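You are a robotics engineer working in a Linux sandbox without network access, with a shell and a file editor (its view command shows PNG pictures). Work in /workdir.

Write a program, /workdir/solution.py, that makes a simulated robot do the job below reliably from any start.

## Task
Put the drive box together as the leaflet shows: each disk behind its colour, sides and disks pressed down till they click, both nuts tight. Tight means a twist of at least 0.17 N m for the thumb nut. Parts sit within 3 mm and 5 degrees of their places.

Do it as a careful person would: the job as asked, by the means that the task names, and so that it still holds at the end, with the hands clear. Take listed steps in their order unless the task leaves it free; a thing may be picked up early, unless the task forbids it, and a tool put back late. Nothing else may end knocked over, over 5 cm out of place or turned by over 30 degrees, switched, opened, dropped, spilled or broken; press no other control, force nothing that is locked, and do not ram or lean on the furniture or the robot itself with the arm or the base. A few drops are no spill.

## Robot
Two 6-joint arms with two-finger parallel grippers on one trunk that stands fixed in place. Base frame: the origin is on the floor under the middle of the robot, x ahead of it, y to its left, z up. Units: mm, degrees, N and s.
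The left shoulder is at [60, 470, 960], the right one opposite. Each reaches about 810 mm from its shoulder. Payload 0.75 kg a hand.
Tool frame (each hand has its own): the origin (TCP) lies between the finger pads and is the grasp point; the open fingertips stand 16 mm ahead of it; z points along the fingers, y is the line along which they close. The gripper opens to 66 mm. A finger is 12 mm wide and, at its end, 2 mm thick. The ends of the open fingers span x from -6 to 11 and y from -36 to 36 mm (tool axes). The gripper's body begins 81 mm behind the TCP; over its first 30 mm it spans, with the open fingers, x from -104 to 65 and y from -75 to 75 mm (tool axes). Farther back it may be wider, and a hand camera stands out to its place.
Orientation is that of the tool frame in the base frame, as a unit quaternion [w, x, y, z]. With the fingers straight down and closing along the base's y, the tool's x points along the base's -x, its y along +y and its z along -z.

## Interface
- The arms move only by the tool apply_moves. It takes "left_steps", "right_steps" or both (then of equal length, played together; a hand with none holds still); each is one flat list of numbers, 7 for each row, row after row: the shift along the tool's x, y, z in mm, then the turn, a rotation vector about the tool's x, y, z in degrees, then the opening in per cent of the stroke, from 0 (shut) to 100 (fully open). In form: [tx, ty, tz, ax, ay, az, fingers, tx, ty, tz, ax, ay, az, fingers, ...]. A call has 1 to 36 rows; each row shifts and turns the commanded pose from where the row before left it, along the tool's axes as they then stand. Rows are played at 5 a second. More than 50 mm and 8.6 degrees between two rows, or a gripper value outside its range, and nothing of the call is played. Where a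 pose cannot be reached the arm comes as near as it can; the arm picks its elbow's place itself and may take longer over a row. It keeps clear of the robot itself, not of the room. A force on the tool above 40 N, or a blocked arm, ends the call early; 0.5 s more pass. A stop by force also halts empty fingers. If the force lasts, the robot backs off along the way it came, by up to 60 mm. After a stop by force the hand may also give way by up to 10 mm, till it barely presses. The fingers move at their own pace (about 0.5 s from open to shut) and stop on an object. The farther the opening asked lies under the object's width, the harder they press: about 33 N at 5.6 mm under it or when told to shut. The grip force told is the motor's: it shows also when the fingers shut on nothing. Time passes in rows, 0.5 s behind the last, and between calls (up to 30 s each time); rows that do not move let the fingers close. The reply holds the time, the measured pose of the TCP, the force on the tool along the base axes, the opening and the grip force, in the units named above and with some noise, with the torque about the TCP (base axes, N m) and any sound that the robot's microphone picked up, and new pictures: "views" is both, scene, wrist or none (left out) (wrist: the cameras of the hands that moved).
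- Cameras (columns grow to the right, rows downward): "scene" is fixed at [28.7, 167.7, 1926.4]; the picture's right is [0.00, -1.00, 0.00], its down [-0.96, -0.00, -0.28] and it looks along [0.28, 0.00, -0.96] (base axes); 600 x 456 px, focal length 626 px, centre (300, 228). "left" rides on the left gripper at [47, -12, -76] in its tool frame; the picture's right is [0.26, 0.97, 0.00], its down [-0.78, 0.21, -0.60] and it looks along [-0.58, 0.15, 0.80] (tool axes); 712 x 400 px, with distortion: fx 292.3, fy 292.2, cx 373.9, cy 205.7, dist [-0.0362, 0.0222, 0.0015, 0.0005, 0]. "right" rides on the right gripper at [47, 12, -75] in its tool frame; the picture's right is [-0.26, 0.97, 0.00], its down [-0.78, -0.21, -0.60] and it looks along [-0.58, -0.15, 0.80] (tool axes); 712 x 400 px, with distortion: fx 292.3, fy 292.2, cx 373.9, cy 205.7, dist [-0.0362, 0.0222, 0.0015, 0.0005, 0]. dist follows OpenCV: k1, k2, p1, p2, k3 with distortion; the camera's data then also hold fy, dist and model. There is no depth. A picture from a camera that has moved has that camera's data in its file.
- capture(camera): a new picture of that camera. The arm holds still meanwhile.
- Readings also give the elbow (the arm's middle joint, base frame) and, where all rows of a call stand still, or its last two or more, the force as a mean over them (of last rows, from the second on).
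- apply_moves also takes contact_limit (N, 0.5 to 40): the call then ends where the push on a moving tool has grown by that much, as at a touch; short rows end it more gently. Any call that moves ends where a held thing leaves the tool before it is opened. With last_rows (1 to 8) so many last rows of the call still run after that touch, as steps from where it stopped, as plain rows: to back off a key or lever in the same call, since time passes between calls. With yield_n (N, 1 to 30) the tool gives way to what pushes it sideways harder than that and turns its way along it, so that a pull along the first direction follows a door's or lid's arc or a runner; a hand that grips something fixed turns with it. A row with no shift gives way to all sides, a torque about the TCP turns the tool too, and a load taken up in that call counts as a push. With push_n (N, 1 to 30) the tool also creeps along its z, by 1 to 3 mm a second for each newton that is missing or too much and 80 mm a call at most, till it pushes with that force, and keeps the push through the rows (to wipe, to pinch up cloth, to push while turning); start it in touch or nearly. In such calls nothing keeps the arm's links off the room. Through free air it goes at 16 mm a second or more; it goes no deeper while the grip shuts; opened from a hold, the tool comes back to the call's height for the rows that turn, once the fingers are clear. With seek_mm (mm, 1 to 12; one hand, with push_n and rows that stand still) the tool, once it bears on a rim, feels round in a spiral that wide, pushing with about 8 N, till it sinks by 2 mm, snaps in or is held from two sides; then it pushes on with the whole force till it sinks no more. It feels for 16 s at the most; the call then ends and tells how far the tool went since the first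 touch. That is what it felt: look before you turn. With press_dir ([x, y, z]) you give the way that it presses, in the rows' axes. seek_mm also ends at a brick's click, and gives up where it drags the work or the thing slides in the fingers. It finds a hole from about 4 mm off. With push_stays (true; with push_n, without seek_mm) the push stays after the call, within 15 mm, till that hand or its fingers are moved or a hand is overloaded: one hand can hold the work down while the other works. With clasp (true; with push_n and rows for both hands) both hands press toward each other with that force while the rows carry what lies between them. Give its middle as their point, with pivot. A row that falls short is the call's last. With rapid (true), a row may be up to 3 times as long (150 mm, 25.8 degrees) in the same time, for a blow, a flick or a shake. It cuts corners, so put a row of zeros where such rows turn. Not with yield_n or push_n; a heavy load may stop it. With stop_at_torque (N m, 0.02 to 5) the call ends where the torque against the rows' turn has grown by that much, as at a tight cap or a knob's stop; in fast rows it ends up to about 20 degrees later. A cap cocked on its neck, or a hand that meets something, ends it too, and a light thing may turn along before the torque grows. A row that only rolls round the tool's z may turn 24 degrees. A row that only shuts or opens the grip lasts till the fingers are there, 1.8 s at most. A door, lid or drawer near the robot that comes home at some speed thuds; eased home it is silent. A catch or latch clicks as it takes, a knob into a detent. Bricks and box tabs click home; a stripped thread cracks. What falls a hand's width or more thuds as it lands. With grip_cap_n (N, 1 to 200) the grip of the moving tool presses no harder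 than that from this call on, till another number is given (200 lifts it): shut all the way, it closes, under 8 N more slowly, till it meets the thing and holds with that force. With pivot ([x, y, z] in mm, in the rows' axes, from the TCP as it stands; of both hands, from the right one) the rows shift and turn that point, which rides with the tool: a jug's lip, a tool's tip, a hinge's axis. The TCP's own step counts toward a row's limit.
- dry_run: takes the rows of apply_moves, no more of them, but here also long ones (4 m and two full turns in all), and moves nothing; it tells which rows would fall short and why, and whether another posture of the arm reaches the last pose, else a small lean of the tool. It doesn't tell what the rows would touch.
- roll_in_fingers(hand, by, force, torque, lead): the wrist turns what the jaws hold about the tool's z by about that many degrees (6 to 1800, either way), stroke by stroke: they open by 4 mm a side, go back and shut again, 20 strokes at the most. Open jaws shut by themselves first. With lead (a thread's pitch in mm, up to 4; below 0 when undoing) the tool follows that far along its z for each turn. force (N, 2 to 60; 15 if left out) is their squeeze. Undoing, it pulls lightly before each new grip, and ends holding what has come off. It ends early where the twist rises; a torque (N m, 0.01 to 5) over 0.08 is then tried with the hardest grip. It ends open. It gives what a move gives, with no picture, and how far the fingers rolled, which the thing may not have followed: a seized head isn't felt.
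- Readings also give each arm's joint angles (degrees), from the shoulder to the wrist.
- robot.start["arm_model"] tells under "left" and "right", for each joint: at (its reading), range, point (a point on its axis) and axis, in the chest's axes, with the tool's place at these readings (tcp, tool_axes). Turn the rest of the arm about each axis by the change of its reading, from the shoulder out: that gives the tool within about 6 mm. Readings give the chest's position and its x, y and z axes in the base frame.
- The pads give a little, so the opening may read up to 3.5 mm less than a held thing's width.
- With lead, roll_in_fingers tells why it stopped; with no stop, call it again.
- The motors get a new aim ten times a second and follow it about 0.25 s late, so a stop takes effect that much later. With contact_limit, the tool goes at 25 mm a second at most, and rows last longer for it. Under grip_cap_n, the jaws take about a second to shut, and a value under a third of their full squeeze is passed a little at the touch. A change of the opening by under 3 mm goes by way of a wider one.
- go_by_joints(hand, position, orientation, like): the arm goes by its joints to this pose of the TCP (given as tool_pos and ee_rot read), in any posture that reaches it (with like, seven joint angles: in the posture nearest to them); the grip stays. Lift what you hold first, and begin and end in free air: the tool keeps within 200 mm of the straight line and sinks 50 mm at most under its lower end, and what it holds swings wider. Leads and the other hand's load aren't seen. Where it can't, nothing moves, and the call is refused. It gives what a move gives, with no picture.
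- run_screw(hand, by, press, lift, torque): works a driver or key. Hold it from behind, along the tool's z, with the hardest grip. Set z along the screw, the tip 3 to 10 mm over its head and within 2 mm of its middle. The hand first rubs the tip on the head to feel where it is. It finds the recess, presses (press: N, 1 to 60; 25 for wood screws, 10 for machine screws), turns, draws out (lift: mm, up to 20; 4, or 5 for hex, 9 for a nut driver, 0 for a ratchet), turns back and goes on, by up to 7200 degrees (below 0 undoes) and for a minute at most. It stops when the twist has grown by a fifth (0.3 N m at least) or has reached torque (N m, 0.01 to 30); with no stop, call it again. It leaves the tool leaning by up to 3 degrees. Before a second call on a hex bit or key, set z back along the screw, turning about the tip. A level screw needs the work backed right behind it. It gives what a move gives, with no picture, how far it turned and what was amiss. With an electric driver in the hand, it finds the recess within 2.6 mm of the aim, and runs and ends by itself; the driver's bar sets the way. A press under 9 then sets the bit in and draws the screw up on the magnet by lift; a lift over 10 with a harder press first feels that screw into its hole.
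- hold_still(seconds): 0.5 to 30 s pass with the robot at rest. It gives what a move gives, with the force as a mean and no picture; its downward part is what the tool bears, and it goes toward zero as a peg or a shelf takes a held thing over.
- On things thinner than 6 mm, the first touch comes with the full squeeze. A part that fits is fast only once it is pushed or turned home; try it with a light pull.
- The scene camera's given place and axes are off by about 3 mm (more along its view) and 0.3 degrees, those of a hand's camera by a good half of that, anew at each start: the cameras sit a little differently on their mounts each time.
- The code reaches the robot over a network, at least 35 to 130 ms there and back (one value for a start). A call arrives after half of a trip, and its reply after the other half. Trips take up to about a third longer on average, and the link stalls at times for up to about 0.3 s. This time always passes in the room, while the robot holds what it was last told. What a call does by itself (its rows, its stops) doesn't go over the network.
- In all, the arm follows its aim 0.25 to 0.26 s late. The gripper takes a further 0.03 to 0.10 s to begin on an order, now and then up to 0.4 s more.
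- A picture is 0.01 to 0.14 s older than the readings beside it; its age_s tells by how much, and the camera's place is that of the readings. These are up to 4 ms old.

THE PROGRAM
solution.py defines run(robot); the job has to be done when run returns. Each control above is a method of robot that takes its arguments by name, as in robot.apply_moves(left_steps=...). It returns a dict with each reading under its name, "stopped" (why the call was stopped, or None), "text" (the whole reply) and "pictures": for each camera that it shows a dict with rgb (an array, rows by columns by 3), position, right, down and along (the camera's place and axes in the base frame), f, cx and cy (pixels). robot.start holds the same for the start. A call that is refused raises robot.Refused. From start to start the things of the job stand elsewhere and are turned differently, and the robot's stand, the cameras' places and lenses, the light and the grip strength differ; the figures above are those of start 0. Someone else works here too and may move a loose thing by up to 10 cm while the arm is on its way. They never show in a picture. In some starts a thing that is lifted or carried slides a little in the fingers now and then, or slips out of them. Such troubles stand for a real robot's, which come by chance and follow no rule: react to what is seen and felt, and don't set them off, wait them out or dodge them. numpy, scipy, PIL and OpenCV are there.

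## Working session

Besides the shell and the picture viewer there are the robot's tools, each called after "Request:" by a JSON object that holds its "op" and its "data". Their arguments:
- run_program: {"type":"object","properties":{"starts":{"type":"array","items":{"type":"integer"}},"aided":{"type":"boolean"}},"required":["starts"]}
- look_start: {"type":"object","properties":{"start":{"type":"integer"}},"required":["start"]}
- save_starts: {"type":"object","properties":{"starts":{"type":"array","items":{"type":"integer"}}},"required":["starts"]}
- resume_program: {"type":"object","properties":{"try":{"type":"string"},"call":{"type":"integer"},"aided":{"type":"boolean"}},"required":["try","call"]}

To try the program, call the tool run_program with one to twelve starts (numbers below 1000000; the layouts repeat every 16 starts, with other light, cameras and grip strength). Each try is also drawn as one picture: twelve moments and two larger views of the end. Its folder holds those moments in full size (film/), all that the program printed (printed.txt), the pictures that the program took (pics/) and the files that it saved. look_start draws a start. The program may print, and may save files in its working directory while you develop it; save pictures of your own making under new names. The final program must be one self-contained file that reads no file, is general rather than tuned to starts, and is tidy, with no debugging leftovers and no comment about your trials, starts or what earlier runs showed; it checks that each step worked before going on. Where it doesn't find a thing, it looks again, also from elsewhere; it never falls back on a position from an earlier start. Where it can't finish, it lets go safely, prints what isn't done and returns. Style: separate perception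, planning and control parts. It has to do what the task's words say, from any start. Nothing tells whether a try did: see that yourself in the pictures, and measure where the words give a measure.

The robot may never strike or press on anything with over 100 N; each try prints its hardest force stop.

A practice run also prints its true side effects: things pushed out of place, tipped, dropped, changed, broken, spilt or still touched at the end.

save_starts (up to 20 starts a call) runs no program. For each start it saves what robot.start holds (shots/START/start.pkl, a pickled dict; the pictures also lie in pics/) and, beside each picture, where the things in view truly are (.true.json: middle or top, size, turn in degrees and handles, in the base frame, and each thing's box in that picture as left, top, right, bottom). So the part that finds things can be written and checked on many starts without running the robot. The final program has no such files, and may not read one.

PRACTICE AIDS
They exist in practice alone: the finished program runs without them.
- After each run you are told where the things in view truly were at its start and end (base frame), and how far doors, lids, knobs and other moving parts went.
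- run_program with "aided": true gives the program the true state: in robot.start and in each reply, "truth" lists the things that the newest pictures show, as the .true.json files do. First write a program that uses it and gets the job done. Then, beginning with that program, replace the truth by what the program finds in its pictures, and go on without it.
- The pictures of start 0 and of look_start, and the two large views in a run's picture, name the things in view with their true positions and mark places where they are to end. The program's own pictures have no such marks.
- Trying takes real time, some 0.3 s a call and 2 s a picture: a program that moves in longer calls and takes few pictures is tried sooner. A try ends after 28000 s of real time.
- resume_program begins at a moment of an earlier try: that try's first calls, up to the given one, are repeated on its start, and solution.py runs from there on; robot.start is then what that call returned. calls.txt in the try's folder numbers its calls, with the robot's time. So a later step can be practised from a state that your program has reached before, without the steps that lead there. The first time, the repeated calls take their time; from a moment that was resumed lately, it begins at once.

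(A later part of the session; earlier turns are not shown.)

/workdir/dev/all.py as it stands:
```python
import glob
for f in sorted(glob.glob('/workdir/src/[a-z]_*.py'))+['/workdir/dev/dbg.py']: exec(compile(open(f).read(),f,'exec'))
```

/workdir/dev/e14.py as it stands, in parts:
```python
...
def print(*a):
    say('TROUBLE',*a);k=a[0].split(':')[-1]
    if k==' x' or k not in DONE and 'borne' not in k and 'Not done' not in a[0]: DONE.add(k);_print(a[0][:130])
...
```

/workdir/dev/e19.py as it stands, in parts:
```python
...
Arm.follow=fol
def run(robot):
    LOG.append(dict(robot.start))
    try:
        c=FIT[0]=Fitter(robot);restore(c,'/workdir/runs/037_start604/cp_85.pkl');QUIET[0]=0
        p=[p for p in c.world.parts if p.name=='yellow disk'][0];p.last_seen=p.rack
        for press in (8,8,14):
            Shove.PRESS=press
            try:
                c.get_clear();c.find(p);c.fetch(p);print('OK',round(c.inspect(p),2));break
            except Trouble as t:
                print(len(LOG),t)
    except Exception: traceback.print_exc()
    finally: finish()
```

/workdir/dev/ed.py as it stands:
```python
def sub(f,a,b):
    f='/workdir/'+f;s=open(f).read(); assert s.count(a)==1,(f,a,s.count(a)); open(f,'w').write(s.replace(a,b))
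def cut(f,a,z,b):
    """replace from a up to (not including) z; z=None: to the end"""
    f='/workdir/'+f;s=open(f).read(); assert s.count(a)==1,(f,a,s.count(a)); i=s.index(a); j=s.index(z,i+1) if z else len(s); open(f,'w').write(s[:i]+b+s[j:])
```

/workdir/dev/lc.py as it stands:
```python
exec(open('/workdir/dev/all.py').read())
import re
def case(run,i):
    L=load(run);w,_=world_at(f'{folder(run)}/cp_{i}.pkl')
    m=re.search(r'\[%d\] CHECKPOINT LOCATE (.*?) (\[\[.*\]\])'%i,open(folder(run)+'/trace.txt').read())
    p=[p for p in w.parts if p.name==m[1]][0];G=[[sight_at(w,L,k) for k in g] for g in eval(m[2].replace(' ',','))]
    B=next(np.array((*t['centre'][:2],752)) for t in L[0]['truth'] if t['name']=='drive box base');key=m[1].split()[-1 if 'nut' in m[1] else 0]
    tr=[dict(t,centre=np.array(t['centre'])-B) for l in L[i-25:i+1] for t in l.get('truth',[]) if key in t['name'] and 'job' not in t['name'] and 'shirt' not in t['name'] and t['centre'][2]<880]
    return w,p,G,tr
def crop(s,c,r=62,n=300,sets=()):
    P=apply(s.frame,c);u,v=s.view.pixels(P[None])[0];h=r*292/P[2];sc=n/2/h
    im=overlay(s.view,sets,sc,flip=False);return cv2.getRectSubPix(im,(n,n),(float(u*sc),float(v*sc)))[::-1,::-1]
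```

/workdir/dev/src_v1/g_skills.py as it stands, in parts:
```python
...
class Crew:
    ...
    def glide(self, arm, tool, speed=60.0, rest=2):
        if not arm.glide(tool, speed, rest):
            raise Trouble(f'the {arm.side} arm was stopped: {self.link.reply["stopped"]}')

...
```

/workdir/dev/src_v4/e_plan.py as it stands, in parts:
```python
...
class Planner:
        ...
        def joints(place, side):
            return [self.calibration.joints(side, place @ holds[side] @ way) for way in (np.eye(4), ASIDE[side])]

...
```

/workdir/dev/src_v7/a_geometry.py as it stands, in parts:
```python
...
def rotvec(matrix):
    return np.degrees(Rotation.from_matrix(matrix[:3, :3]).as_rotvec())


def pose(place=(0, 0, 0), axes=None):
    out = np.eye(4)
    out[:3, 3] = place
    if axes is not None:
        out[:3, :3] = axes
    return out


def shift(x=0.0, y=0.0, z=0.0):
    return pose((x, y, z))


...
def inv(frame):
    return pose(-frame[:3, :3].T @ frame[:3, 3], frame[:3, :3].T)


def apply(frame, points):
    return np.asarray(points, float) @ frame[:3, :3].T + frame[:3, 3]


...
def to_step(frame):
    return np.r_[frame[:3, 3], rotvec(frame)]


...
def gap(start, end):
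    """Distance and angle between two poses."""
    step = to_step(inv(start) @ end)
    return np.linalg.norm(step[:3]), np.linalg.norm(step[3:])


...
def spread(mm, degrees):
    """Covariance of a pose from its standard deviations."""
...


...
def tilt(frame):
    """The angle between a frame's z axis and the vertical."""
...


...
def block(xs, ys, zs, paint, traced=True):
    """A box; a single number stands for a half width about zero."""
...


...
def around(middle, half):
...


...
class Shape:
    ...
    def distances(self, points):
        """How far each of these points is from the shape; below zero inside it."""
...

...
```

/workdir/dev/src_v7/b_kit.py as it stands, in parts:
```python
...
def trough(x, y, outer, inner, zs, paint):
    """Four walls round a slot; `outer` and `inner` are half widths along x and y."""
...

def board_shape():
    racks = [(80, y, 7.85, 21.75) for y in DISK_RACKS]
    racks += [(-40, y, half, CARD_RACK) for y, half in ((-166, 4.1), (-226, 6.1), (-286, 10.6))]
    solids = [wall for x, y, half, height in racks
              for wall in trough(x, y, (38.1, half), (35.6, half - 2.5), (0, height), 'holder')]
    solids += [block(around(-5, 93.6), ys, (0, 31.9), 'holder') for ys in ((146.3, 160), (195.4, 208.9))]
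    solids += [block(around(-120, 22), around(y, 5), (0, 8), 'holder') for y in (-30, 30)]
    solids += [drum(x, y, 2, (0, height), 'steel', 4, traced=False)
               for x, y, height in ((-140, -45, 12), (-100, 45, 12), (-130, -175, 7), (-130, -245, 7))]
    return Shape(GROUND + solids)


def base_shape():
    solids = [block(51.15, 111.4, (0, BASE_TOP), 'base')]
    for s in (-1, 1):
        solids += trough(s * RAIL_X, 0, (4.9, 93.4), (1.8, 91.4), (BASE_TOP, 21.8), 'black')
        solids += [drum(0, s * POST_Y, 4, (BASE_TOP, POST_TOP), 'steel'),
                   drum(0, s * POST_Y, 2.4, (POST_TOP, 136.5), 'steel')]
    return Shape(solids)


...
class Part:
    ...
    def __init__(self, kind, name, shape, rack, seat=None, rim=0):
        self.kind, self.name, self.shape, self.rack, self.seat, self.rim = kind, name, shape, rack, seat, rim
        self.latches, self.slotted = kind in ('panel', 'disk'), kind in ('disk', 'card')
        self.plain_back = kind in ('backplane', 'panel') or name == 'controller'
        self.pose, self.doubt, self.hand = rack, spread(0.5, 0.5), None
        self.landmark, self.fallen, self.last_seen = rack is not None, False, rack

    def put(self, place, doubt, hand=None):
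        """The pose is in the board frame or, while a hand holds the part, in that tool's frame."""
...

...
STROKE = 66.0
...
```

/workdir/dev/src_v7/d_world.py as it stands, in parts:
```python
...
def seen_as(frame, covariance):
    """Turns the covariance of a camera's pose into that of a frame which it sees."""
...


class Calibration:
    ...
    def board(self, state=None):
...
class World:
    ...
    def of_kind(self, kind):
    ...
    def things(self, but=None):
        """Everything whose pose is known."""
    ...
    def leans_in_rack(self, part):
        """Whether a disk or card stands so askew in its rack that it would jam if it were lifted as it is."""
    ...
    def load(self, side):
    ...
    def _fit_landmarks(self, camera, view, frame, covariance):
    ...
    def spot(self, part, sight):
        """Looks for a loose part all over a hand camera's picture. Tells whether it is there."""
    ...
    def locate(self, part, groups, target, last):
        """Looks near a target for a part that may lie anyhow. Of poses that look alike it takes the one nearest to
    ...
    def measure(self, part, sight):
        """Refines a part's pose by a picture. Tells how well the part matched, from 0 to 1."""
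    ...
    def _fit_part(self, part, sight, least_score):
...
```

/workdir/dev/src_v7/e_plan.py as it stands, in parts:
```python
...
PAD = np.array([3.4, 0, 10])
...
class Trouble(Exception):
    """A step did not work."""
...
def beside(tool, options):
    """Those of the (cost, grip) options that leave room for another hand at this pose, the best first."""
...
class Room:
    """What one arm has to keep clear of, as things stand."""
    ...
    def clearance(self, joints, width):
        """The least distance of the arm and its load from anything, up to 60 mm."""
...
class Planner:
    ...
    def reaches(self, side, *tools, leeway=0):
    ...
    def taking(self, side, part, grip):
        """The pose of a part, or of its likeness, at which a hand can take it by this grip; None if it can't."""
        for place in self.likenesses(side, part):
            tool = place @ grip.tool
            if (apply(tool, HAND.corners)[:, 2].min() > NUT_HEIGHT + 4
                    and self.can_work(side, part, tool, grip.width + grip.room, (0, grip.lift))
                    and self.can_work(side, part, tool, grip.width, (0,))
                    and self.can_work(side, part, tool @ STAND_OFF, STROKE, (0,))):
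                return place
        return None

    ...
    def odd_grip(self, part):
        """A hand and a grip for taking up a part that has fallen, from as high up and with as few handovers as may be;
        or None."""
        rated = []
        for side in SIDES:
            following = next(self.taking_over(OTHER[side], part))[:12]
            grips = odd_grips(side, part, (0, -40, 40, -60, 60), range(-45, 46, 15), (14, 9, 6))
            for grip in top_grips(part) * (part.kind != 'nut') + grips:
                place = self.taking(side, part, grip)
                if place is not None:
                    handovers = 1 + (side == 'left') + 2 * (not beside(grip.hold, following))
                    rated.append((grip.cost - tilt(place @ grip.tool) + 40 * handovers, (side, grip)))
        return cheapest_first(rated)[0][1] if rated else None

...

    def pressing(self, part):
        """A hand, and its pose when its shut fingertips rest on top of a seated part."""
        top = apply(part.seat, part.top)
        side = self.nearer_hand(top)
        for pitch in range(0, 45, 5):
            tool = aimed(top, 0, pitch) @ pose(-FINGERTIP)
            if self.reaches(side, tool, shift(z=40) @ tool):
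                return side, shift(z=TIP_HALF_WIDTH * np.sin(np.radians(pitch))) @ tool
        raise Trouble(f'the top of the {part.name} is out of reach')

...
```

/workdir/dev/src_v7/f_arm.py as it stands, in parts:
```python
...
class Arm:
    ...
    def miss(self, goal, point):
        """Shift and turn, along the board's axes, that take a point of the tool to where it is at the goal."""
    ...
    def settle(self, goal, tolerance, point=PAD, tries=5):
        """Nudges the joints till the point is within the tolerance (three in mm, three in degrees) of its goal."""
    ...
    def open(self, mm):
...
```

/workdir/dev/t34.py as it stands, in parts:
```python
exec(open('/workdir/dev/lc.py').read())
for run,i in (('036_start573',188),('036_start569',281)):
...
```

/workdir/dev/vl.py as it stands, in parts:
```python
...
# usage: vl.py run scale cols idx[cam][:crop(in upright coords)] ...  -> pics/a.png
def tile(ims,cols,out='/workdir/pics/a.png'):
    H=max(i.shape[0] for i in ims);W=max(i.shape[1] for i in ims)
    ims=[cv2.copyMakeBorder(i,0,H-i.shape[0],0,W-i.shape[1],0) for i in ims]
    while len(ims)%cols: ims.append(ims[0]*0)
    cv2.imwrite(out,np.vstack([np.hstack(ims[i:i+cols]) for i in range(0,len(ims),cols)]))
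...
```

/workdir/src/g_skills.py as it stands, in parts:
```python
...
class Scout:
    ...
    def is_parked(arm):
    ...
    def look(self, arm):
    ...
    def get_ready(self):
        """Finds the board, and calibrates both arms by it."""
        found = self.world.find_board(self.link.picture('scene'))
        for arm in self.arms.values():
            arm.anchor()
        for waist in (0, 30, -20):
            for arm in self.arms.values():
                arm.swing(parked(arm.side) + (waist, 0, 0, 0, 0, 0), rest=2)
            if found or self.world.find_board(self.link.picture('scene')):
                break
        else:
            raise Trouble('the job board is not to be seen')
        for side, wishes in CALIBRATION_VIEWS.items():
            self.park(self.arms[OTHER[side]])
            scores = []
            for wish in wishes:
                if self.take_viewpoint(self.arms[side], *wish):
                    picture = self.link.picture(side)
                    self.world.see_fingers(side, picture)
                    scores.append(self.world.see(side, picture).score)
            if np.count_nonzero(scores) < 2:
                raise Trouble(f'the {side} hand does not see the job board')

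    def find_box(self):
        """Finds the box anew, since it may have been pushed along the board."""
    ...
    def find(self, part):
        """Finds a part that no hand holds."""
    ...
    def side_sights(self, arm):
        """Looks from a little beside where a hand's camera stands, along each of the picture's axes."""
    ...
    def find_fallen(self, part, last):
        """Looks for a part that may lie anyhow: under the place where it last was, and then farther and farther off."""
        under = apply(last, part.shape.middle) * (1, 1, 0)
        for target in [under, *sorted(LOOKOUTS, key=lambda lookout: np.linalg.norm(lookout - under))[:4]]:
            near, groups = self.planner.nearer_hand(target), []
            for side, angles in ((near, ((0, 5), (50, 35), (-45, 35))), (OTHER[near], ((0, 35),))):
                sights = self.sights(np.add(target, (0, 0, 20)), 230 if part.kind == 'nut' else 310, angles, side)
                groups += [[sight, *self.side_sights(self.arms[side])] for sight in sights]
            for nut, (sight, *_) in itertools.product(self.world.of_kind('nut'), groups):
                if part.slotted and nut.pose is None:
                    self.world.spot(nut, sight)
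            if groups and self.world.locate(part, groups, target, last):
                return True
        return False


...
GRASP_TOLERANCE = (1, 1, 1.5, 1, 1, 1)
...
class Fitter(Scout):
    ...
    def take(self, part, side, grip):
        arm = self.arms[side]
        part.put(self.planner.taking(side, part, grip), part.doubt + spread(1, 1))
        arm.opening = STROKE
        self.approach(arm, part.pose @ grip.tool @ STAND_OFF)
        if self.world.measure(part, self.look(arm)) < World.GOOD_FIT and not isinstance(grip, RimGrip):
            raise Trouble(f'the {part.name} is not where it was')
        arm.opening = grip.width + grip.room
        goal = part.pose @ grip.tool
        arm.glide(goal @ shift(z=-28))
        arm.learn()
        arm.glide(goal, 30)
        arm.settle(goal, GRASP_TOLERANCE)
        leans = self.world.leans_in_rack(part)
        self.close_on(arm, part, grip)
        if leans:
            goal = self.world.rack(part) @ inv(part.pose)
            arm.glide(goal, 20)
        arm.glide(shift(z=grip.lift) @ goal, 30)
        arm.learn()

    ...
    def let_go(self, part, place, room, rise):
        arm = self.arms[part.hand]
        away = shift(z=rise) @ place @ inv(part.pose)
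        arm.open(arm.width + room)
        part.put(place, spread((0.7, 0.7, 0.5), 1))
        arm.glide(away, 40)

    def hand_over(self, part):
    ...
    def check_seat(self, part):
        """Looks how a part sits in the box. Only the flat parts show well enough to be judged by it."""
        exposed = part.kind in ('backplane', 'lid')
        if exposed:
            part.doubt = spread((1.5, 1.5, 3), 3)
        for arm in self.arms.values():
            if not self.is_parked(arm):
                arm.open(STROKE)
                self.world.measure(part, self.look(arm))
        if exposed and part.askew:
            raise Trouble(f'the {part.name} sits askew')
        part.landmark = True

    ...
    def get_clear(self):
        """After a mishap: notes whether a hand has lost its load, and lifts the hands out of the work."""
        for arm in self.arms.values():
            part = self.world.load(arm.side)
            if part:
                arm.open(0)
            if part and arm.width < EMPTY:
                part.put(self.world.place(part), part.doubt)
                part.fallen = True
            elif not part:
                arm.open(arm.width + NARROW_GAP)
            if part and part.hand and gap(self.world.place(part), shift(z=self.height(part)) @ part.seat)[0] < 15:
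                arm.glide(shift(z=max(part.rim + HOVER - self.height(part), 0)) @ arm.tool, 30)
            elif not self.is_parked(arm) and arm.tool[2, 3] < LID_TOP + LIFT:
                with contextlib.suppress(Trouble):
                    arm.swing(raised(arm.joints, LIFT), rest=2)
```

```bash
cd /workdir; awk -F'[][]' '($2>=125 && $2<=134) || ($2>=199&&$2<=206)' runs/042_start619/trace.txt | sed 's/Mz.* g / g /'| cut -c1-120; python3 - <<'E'
exec(open('/workdir/dev/lc.py').read())
L=load('042_start619')
t=L[205]['text'];print(t[t.find('hand out of'):][:200],L[205]['left_tool_pos'],L[205]['right_tool_pos'],L[205]['right_joint angles'])
rows=[]
for run,i in (('042_start619',119),('042_start619',173)):
    w,p,G,tr=case(run,i)
    w.locate(p,G,np.array((-5,170,0.)),p.rack);print([(round(s,2),apply(P,p.shape.middle).round(),rotvec(P).round()) for s,P,_ in w.rated],tr[-1]['centre'],len(w.points))
    P=[P for s,P,_ in w.rated if abs(apply(P,p.shape.middle)[1]-160)<30][0]
    p.put(P,spread(.3,.3));print([(round(f.score,2),f.count,round(g[0].score,2)) for g in G for f in [w._fit_part(p,g[0],.33)]],[(o.name,round(np.mean(o.shape.distances(apply(inv(o.pose)@P,p.shape.sparse))<-2),3)) for o in w.things(but=p)][:4])
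    rows.append(np.hstack([crop(g[0],tr[-1]['centre'],130,300) for g in G]))
cv2.imwrite('/workdir/pics/a.png',np.vstack(rows))
E
```

```text
[125] see left 0.81 [-0.0 0.1 0.1]
[125] measure rear panel l 125 0.82 606 step [-0.4 1.8 0.2 0.3 -0.0 0.1] off [-44.1 149.1 7.3 -19.7 20.4 88.5] ([1.6 1.1
[126]  mv l tip [-101.3 163.9 83.3] w 27.0 F [0 -1 3]  g 0.1
[127]  mv l tip [-92.0 166.9 58.5] w 27.4 F [-6 -2 6]  g 1.3
[128]  mv l tip [-92.0 166.6 58.2] w 27.4 F [-5 -2 0]  g 2.1
[129]  mv l tip [-92.0 166.7 58.2] w 27.4 F [-6 -2 0]  g 1.6
[130]  mv l tip [-92.0 166.7 58.2] w 27.4 F [-5 -2 0]  g 1.5
[131]  mv l tip [-91.9 166.7 58.2] w 27.4 F [-8 0 2]  g 1.6
[132]  mv l tip [-92.0 166.7 58.2] w 27.4 F [-6 -2 1]  g 1.5
[133]  mv l tip [-94.5 157.9 60.3] w 8.1 F [-9 -4 4]  g 33.3
[134] STOPPED stopped in row 12 (left hand): the held thing left the tool; the commanded pose is now the measured one
[134]  mv l [-40.1 187.4 56.3 2.2 2.9 104.1] w 0.0 F [1 -2 3]  g 22.9
[134] TROUBLE rear panel try 2: the left arm was stopped: stopped in row 12 (left hand): the held thing left the tool; t
[199] see left 0.85 [0.1 0.0 0.0]
[200]  mv l tip [-150.7 226.9 140.7] w 65.9 F [3 -3 -2]  g 0.1
[201] see left 0.84 [0.0 -0.1 -0.0]
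[202]  mv l tip [-183.9 359.8 172.7] w 65.9 F [3 1 0]  g 0.2
[204] see left 0.65 [-0.1 0.4 -0.0]
[205] REACH
[205]  mv l tip [-204.8 367.7 164.8] w 65.5 F [7 4 4]  g 0.0
[205] TROUBLE rear panel try 4: the left arm was stopped: out of reach
[206]  mv l tip [-205.0 367.6 164.7] w 65.5 F [7 4 4]  g 0.0
hand out of reach, approached as far as the arm can: row 5 (row 5: the arm would meet the robot's body; short by 3.0 mm and 1.0 degrees)
right_tool_pos: [308.6, -470.1, 1030.1]
right_ee_rot: [0.0, 0.0 [176.8, 489.2, 938.0] [308.6, -470.1, 1030.1] [-0.1, -20.6, 0.0, 116.7, 0.0, 83.9, -0.1]
[(np.float64(0.9), array([ -5., 171.,  71.]), array([-20.,  20.,  88.])), (np.float64(0.58), array([-49., 356.,   2.]), array([ 61., -71.,  65.])), (np.float64(-0.06), array([-47., 282., -69.]), array([-90.,  13., -15.]))] [ -5. 172.  71.] 4698
[(0.68, 399, 0.71), (0.81, 272, 0.72), (0.76, 229, 0.76), (0.73, 319, 0.69)] [('board', np.float64(0.07)), ('base', np.float64(0.0)), ('backplane', np.float64(0.0)), ('front panel', np.float64(0.0))]
[(np.float64(0.51), array([ -2., 152.,  70.]), array([ 9.,  8., 90.])), (np.float64(0.68), array([-51., 355.,   3.]), array([ 58., -71.,  66.])), (np.float64(-0.36), array([-11.,  23., -23.]), array([-84., -47., 113.]))] [ -1. 153.  70.] 3837
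[(0.95, 254, 0.73), (0.81, 504, 0.81), (0.8, 186, 0.63), (0.75, 439, 0.68)] [('board', np.float64(0.195)), ('base', np.float64(0.0)), ('backplane', np.float64(0.0)), ('front panel', np.float64(0.0))]
```

View /workdir/pics/a.png

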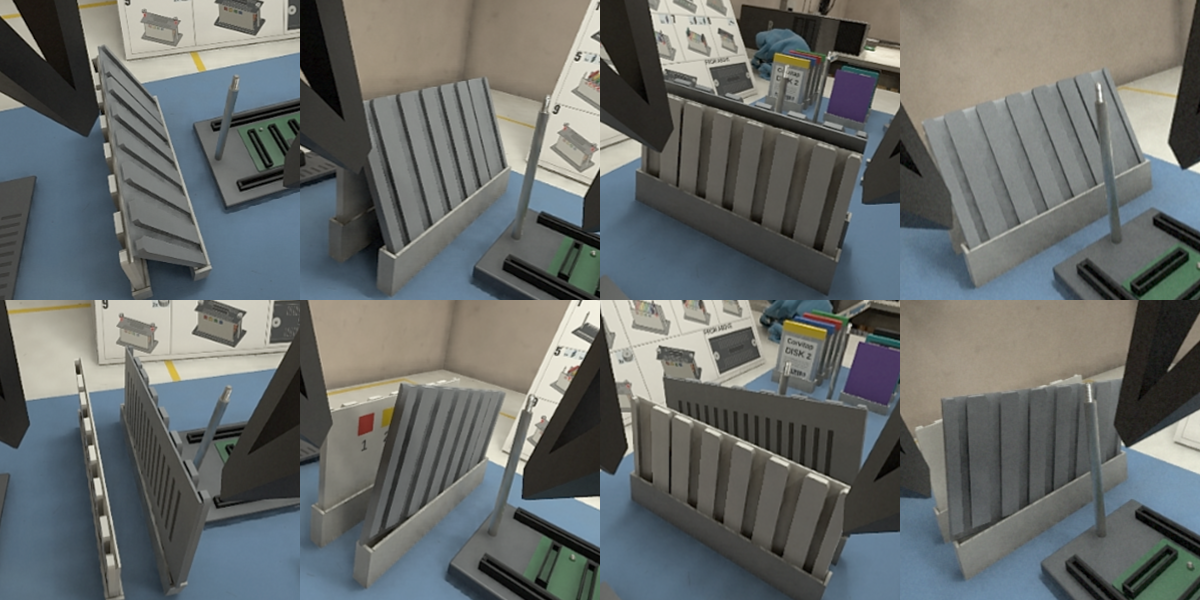

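```bash
cd /workdir; grep "TROUBLE\|LOCATED" runs/042_start616/trace.txt | cut -c1-100 | sed -n 3,9p;  awk '/SHOVE/{n++} n==2' runs/042_start616/trace.txt | sed 's/Mz.* g / g /'| head -16 | cut -c1-100
```

```text
[297] TROUBLE green disk try 1: x
[340] LOCATED [(0.96 [64.0 -372.0 -0.0] 97) (0.31 [150.0 -425.0 41.0] 160) (-0.3 [123.0 -404.0 15.0]
[355] TROUBLE green disk try 2: the green disk could not be taken as it lay and had to be shoved
[396] LOCATED [(0.91 [69.0 -353.0 2.0] 100) (0.38 [157.0 -415.0 47.0] 169) (0.33 [127.0 -455.0 45.0]
[407] TROUBLE green disk try 3: the green disk could not be taken as it lay and had to be shoved
[450] LOCATED [(0.92 [70.0 -350.0 3.0] 101) (0.28 [126.0 -454.0 44.0] 171) (0.25 [158.0 -417.0 56.0]
[459] TROUBLE green disk try 4: the green disk could not be taken as it lay and had to be shoved
[396] SHOVE green disk
[397]  mv r tip [70.9 -389.0 30.5] w 40.0 F [-8 -4 2]  g 0.0
[399]  mv r tip [73.1 -389.8 1.6] w 40.0 F [-5 -2 3]  g 0.0
[400]  mv r tip [71.4 -388.4 1.5] w 40.0 F [-1 1 -2]  g 0.0
[401]  mv r tip [73.7 -384.2 -2.1] w 40.0 F [-9 -4 2]  g 0.6
[402]  mv r tip [73.8 -381.4 -2.3] w 40.3 F [-8 -4 3]  g 0.2
[403]  mv r tip [75.6 -381.0 -2.2] w 40.3 F [-11 -6 3]  g 1.4
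[404]  mv r tip [72.2 -363.4 63.5] w 40.0 F [0 0 -5]  g 0.1
[405]  mv r tip [75.0 -319.6 96.4] w 40.0 F [-12 -5 0]  g 0.2
[406]  mv r tip [77.0 -276.0 104.2] w 40.0 F [-14 -7 0]  g 0.1
[407]  mv r tip [72.1 -289.9 136.8] w 40.0 F [16 8 -2]  g 0.0
[407] TROUBLE green disk try 3: the green disk could not be taken as it lay and had to be shoved
[408]  mv l tip [-31.4 -234.6 152.7] w 66.0 F [1 -2 -1]  g 0.0
[409]  mv l tip [-32.2 -234.2 204.3] w 66.0 F [1 -1 -3]  g 0.0
[410]  mv r tip [71.5 -290.3 137.2] w 44.0 F [15 9 0]  g 0.1
[411]  mv r tip [72.0 -291.1 189.7] w 44.0 F [12 8 0]  g 0.2
```

```bash
cd /workdir; python3 - <<'E'
exec(open('/workdir/dev/ed.py').read())
f='src/b_kit.py'
sub(f,"""    solids += [block(around(-5, 93.6), ys, (0, 31.9), 'holder') for ys in ((146.3, 160), (195.4, 208.9))]
""","""    solids += [wall for y in (153.15, 202.15) for wall in trough(-5, y, (93.6, 6.8), (91.1, 4.3), (0, 31.9), 'holder')]
""")
sub(f,"""        self.landmark, self.fallen, self.last_seen = rack is not None, False, rack
""","""        self.landmark, self.fallen, self.last_seen = rack is not None, False, rack
        self.odd_tries = []  # the tool's poses at which it has been gripped after a fall
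""")
f='src/e_plan.py'
sub(f,"""                    handovers = 1 + (side == 'left') + 2 * (not beside(grip.hold, following))
                    rated.append((grip.cost - tilt(place @ grip.tool) + 40 * handovers, (side, grip)))
""","""                    tool = place @ grip.tool
                    handovers = 1 + (side == 'left') + 2 * (not beside(grip.hold, following))
                    repeats = sum(max(gap(tool, tried)) < 25 for tried in part.odd_tries)
                    rated.append((grip.cost - tilt(tool) + 40 * handovers + 200 * repeats, (side, grip)))
""")
sub(f,'''    def pressing(self, part):''','''    def retreat(self, side, tool, rise):
        """Where a hand withdraws to from this pose: so much higher, and farther off if it could not open there."""
        room, higher = Room(self.world, side), shift(z=rise) @ tool
        for more in range(0, 101, 20):
            for away in (shift(z=more) @ higher, higher @ shift(z=-more)):
                if self.reaches(side, away, leeway=3) and room.clearance(self.calibration.joints(side, away), STROKE) > 2:
                    return away
        return higher

    def pressing(self, part):''')
f='src/g_skills.py'
sub(f,"""        arm = self.arms[part.hand]
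        away = shift(z=rise) @ place @ inv(part.pose)
        arm.open(arm.width + room)
        part.put(place, spread((0.7, 0.7, 0.5), 1))
        arm.glide(away, 40)
""","""        arm, tool = self.arms[part.hand], place @ inv(part.pose)
        arm.open(arm.width + room)
        part.put(place, spread((0.7, 0.7, 0.5), 1))
        arm.glide(self.planner.retreat(arm.side, tool, rise), 40)
""")
sub(f,"""        arm.settle(goal, GRASP_TOLERANCE)
        leans = self.world.leans_in_rack(part)
""","""        arm.settle(goal, GRASP_TOLERANCE)
        if np.linalg.norm(arm.miss(goal, PAD)[:3]) > 6:
            arm.glide(goal @ shift(z=-28))
            raise Trouble(f'something keeps the fingers from the {part.name}')
        leans = self.world.leans_in_rack(part)
""")
sub(f,"""        goal = part.pose @ grip.tool
        arm.glide(goal @ shift(z=-28))
""","""        goal = part.pose @ grip.tool
        part.odd_tries += [goal] * isinstance(grip, RimGrip)
        arm.glide(goal @ shift(z=-28))
""")
sub(f,"""                groups += [[sight, *self.side_sights(self.arms[side])] for sight in sights]
            for nut, (sight, *_) in itertools.product(self.world.of_kind('nut'), groups):
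                if part.slotted and nut.pose is None:
                    self.world.spot(nut, sight)
""","""                with contextlib.suppress(Trouble):
                    for sight in sights:
                        groups.append([sight, *self.side_sights(self.arms[side])])
            neighbours = self.world.of_kind('nut') * part.slotted + self.world.of_kind('lid') * (part.kind == 'panel')
            for neighbour, (sight, *_) in itertools.product(neighbours, groups):
                if neighbour.pose is None:
                    self.world.spot(neighbour, sight)
""")
cut(f,"        for arm in self.arms.values():\n            if not self.is_parked(arm):\n                arm.open(STROKE)","        if exposed and part.askew:","""        scores = []
        for arm in self.arms.values():
            if not self.is_parked(arm):
                arm.open(STROKE)
                sight = self.look(arm)
                self.world.measure(part, sight)
                scores.append(sight.score)
        if not any(scores):
            self.find_box()
""")
E
cat > dev/t35.py <<'E'
exec(open('/workdir/dev/lc.py').read())
new=board_shape()
src=open('/workdir/dev/src_v7/b_kit.py').read();i=src.index('def board_shape');exec(src[i:src.index('def base_shape')]);old=board_shape()
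for run,i in (('042_start619',119),('042_start630',150)):
    w,p,G,tr=case(run,i);p.pose=None
    for g in G:
        s=g[0];out=[]
        for sh in (old,new):
            w.board.shape=sh;f=w._fit_landmarks(s.camera,s.view,s.frame,seen_as(s.frame,spread(.5,.2)));out.append(f)
        print(run,[(round(f.score,2),f.count) for f in out],to_step(inv(out[0].frame)@out[1].frame).round(2))
    lid=w.of_kind('lid')[0]
    for g in G: r=w.spot(lid,g[0]);print(r and lid.pose[:3,3].round(),end=' ');lid.pose=None
    print()
E
python3 dev/t35.py; for d in runs/042*/ runs/024*/; do awk '/ see /{a=b; b=$4; n++} /CHECKPOINT.* in /{if(b==0) printf "%s(%s) ", $3 $4, a}' $d/trace.txt 2>/dev/null; done; echo
sed -i "s/037_start604\/cp_85/042_start616\/cp_396/; s/yellow/green/g; s/(8,8,14)/(8,14)/" dev/e19.py; sed -i 's/^def run(robot):/def tip_over(arm,shove,pivot):\n    print("PIVOT",pivot.round(),apply(arm.tool,shove.tip).round(),shove.attitude[:3,2].round(2),shove.yaw);_to(arm,shove,pivot)\n_to=Fitter.tip_over;Fitter.tip_over=staticmethod(tip_over)\ndef run(robot):/' dev/e19.py; sh dev/mk.sh e19
```

```text
042_start619 [(0.69, 1298), (0.66, 1499)] [-0.02 -0.03  0.06 -0.01  0.01  0.01]
042_start619 [(0.72, 1606), (0.71, 1721)] [ 0.02 -0.   -0.01  0.01 -0.    0.01]
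042_start619 [(0.76, 1407), (0.76, 1506)] [-0.03  0.01 -0.02  0.   -0.   -0.  ]
042_start619 [(0.69, 1658), (0.69, 1813)] [ 0.02  0.02 -0.03  0.02 -0.01 -0.  ]
False False False False 
042_start630 [(0.71, 829), (0.64, 1106)] [ 0.02  0.02 -0.03  0.    0.    0.01]
042_start630 [(0.75, 301), (0.77, 390)] [-0.01 -0.1  -0.01  0.    0.01 -0.  ]
042_start630 [(0.64, 1705), (0.63, 1926)] [ 0.04 -0.05 -0.03 -0.   -0.01 -0.01]
042_start630 [(0.78, 1285), (0.74, 1515)] [ 0.07  0.04 -0.06  0.02 -0.01 -0.01]
[ -0. 380.  -4.] False False False 
frontpanel(0.0) 
```

Request:
{"op": "resume_program", "data": {"try": "042_start616", "call": 396, "aided": true}}

```text
start 616: the program ran to its end; ended at 998 s after 111 calls; force stops 0; side effects: none; picture: runs/043_start616/film.png
truly, at the start (base frame, mm): backplane board middle [400.0, 175.0, 764.0], turned -90.0 degrees; fan cassette middle [480.0, -111.0, 802.0], turned -90.0 degrees; dust filter middle [480.0, -51.0, 802.0], turned -90.0 degrees; controller card middle [480.0, 3.0, 802.0], turned -90.0 degrees; drive box lid middle [522.0, 543.0, 760.0], turned -75.0 degrees; front side panel middle [515.0, 377.0, 807.0], turned 0.0 degrees; rear side panel middle [515.0, 328.0, 807.0], turned 0.0 degrees; red disk drive middle [600.0, -69.0, 805.0], turned -90.0 degrees; yellow disk drive middle [600.0, 15.0, 805.0], turned -90.0 degrees; green disk drive middle [600.0, -111.0, 805.0], turned -90.0 degrees; blue disk drive middle [600.0, -27.0, 805.0], turned -90.0 degrees; thumb nut middle [390.0, 0.0, 760.0], turned -90.0 degrees; thumb nut middle [383.0, -84.0, 760.0], turned 16.0 degrees; drive box base middle [520.0, 175.0, 821.0], turned -90.0 degrees; blue job board middle [505.0, 175.0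, 762.0], turned -90.0 degrees
truly, at the end (base frame, mm): backplane board middle [520.0, 183.0, 770.0], turned -90.0 degrees; fan cassette middle [480.0, -111.0, 802.0], turned -90.0 degrees; dust filter middle [480.0, -51.0, 802.0], turned -90.0 degrees; controller card middle [480.0, 2.0, 802.0], turned -90.0 degrees; drive box lid middle [522.0, 543.0, 760.0], turned -75.0 degrees; front side panel middle [485.0, 175.0, 821.0], turned -90.0 degrees; rear side panel middle [555.0, 175.0, 821.0], turned -90.0 degrees; red disk drive middle [520.0, 229.0, 822.0], turned -90.0 degrees; yellow disk drive middle [520.0, 203.0, 822.0], turned -90.0 degrees; green disk drive middle [590.0, -172.0, 755.0], turned 90.0 degrees; blue disk drive middle [600.0, -27.0, 805.0], turned -90.0 degrees; thumb nut middle [390.0, 0.0, 760.0], turned -90.0 degrees; thumb nut middle [383.0, -84.0, 760.0], turned 16.0 degrees; blue staff t-shirt middle [727.0, -316.0, 784.0], its own corners (two of the hem, then the upper outer ends) [[633.0, -323.0, 743.0], [737.0, -297.0, 742.0], [646.0, -444.0, 752.0], [658.0, -256.0, 741.0]], the middle of its top edge [837.0, -347.0, 745.0], 12% lying open; drive box base middle [520.0, 175.0, 821.0], turned -90.0 degrees; blue job board middle [505.0, 175.0, 762.0], turned -90.0 degrees
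 shove 44 [69, -353, 2] 100
PIVOT [  72. -298.   10.] [  69. -398.  -11.] [ 0.14  0.42 -0.9 ] 86.73995534699671
ARC [  73. -363.   65.] 40.0 [ 4.  2. -6.] [([590.0, -172.0, 755.0], 102)]
ARC [  75. -320.   96.] 40.0 [-11.  -4.  -0.] [([590.0, -172.0, 755.0], 102)]
ARC [  77. -276.  105.] 40.0 [-14.  -7.  -1.] [([590.0, -172.0, 755.0], 102)]
58 the green disk could not be taken as it lay, and had to be shoved
 shove 101 [70, -350, 3] 101
PIVOT [  70. -299.   10.] [  72. -399.  -11.] [ 0.27  0.46 -0.85] 89.89454292680603
ARC [  78. -362.   63.] 40.0 [ 1. -1. -5.] [([590.0, -172.0, 755.0], 102)]
ARC [  78. -319.   92.] 40.0 [-10.  -4.  -0.] [([590.0, -172.0, 755.0], 102)]
ARC [  77. -280.  101.] 40.0 [-10.  -6.   0.] [([590.0, -172.0, 755.0], 102)]
112 the green disk could not be taken as it lay, and had to be shoved
```

```bash
cd /workdir; ls; ls dev; wc -l src/*.py; cat dev/mk.sh; grep -n DBG src/*.py
```

```text
__pycache__
dev
pics
runs
shots
solution.py
src
start0
t1.py
t10.py
t11.py
t12.py
t13.py
t14.py
t15.py
t16.py
t17.py
t18.py
t19.py
t2.py
t20.py
t21.py
t22.py
t23.py
t24.py
t25.py
t26.py
t27.py
t28.py
t29.py
t3.py
t4.py
t5.py
t6.py
t7.py
t8.py
t9.py
P.pkl
aim.py
all.py
ba.py
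cams005.pkl
dbg.py
e1.py
e10.py
e11.py
e12.py
e13.py
e14.py
e15.py
e16.py
e17.py
e18.py
e19.py
e2.py
e3.py
e4.py
e5.py
e6.py
e7.py
e8.py
e9.py
ed.py
ent.py
exlib.py
fell.pkl
fell2.pkl
full.py
kin.py
l2.sh
lag.pkl
lc.py
loc.py
mask.pkl
mk.sh
mock.py
moved.py
nut.py
pmodel.py
rec.py
src_v1
src_v2
src_v3
src_v4
src_v5
src_v6
src_v7
sum.py
t30.py
t31.py
t32.py
t33.py
t34.py
t35.py
tr.sh
tune.py
v.py
vf.py
vl.py
   156 src/a_geometry.py
   278 src/b_kit.py
   246 src/c_vision.py
   485 src/d_world.py
   513 src/e_plan.py
   173 src/f_arm.py
   563 src/g_skills.py
    61 src/h_job.py
  2475 total
cd /workdir; cat src/[a-z]_*.py dev/rec.py dev/$1.py > solution.py; python3 -m py_compile solution.py
src/d_world.py:454:        self.points = points #DBG
src/d_world.py:465:        self.rated = [(*r, 0) for r in ratings] #DBG
```

```bash
cd /workdir; cat t2.py | head -80; cat dev/e14.py; cat dev/full.py
```

```text
exec(open('dev/mock.py').read())
for k in map(int,sys.argv[2:]):
    c=layout(k);W=c.world;c.get_ready();W.read_disks(None);print('==',k,W.calibration.state[:2]);t=time.time()
    for i in range(13):
        if i==3: W.read_swatches(None)
        p=CUR[0]=W.parts[i];STAT['low']=[]
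        if i<int(sys.argv[1]): p.put(p.seat,p.doubt);c.link.clicks+=p.latches;continue
        try: c.install(p)
        except Trouble as e: print(p.name,'TROUBLE',e);p.put(p.seat,p.doubt)
        if p.kind=='nut': s,g,a,b=c.planner.turning(p);print(p.name,s,g.pitch,a-b)
        if STAT['low']: print(p.name,STAT['low'][:3])
    print(STAT['calls'],STAT['rows']/5,round(time.time()-t));STAT.update(rows=0,calls=0)

_take=Fitter.take;RNG=[None];DONE=set();_print=print
ODDS={'card':.45,'nut':.1,'disk':.45,'panel':.15,'backplane':.1,'lid':.1}
def print(*a):
    say('TROUBLE',*a);k=a[0].split(':')[-1]
    if k==' x' or k not in DONE and 'borne' not in k and 'Not done' not in a[0]: DONE.add(k);_print(a[0][:130])
def take(c,p,side,grip):
    say('TAKE',p.name,side,type(grip).__name__,grip.pitch,round(grip.cost),round(grip.width,1));_take(c,p,side,grip);rng=RNG[0]
    if p.name not in DONE and not DONE.add(p.name) and rng.random()<ODDS[p.kind]:
        a=c.arms[p.hand];more=rng.choice([-5,0,5]) if p.latches else 5 if p.kind=='nut' else rng.choice([0,5,10,25])
        a.swing(raised(a.joints,more)+rng.normal(size=6)*(.25,0,0,1,1,1))
        a.opening=a.width+12;a.swing(raised(a.joints,40),rest=2);raise Trouble('x')
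Fitter.take=take
_shove=Fitter.shove
def shove(c,p): say('SHOVE',p.name);_shove(c,p)
Fitter.shove=shove
_ho=Fitter.hand_over
def ho(c,p): say('HANDOVER',p.name,p.hand);_ho(c,p)
Fitter.hand_over=ho
_loc=World.locate
def loc(w,p,groups,*a):
    checkpoint(FIT[0],f'LOCATE {p.name} {[[s.view.call for s in g] for g in groups]}');World.measure=_meas;n=len(FITS)
    r=_loc(w,p,groups,*a);World.measure=_m;del FITS[n:]
    say('LOCATED',[(round(float(s),2),apply(P,p.shape.middle).round().tolist(),round(tilt(P))) for s,P,_ in sorted(w.rated,key=lambda r:-r[0])[:3]]);return r
World.locate=loc
_run=run;_iwr=install_with_retries;FIT=[None]
def install_with_retries(c,p):
    FIT[0]=c
    try: _iwr(c,p);checkpoint(c,p.name+' in')
    except Trouble as e:
        raise
def run(robot):
    LOG.append(dict(robot.start));RNG[0]=np.random.default_rng(int(abs(robot.start['pictures']['scene']['position'][0])*10))
    try: _run(robot)
    except Exception: traceback.print_exc()
    finally: finish()

_run=run;_iwr=install_with_retries;_print=print
def print(*a): say('TROUBLE',*a);_print(*a)
def install_with_retries(c,p):
    _iwr(c,p);checkpoint(c,p.name+' in')
def run(robot):
    LOG.append(dict(robot.start))
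    try: _run(robot)
    except Exception: traceback.print_exc()
    finally: finish()
```

```bash
cd /workdir; sh dev/mk.sh full; (timeout 500 python3 t2.py 0 0 5 > /tmp/t2a.txt 2>&1 &) ; timeout 500 python3 t2.py 0 11 8 > /tmp/t2b.txt 2>&1; sleep 20; cat /tmp/t2a.txt /tmp/t2b.txt
```

```text
== 0 [420. 225.]
The left nut has borne a twist read as 0.30 N m.
left nut left 0 280.0
The right nut has borne a twist read as 0.30 N m.
right nut left 0 280.0
359 593.2 44
== 5 [520. 125.]
The left nut has borne a twist read as 0.30 N m.
left nut left 0 280.0
The right nut has borne a twist read as 0.30 N m.
right nut left 32 110.0
444 694.8 76
== 11 [370. 125.]
The left nut has borne a twist read as 0.30 N m.
left nut left 0 280.0
The right nut has borne a twist read as 0.30 N m.
right nut left 0 280.0
384 623.6 64
== 8 [520. 175.]
The left nut has borne a twist read as 0.30 N m.
left nut left 0 280.0
The right nut has borne a twist read as 0.30 N m.
right nut left 20 130.0
392 595.8 60
```

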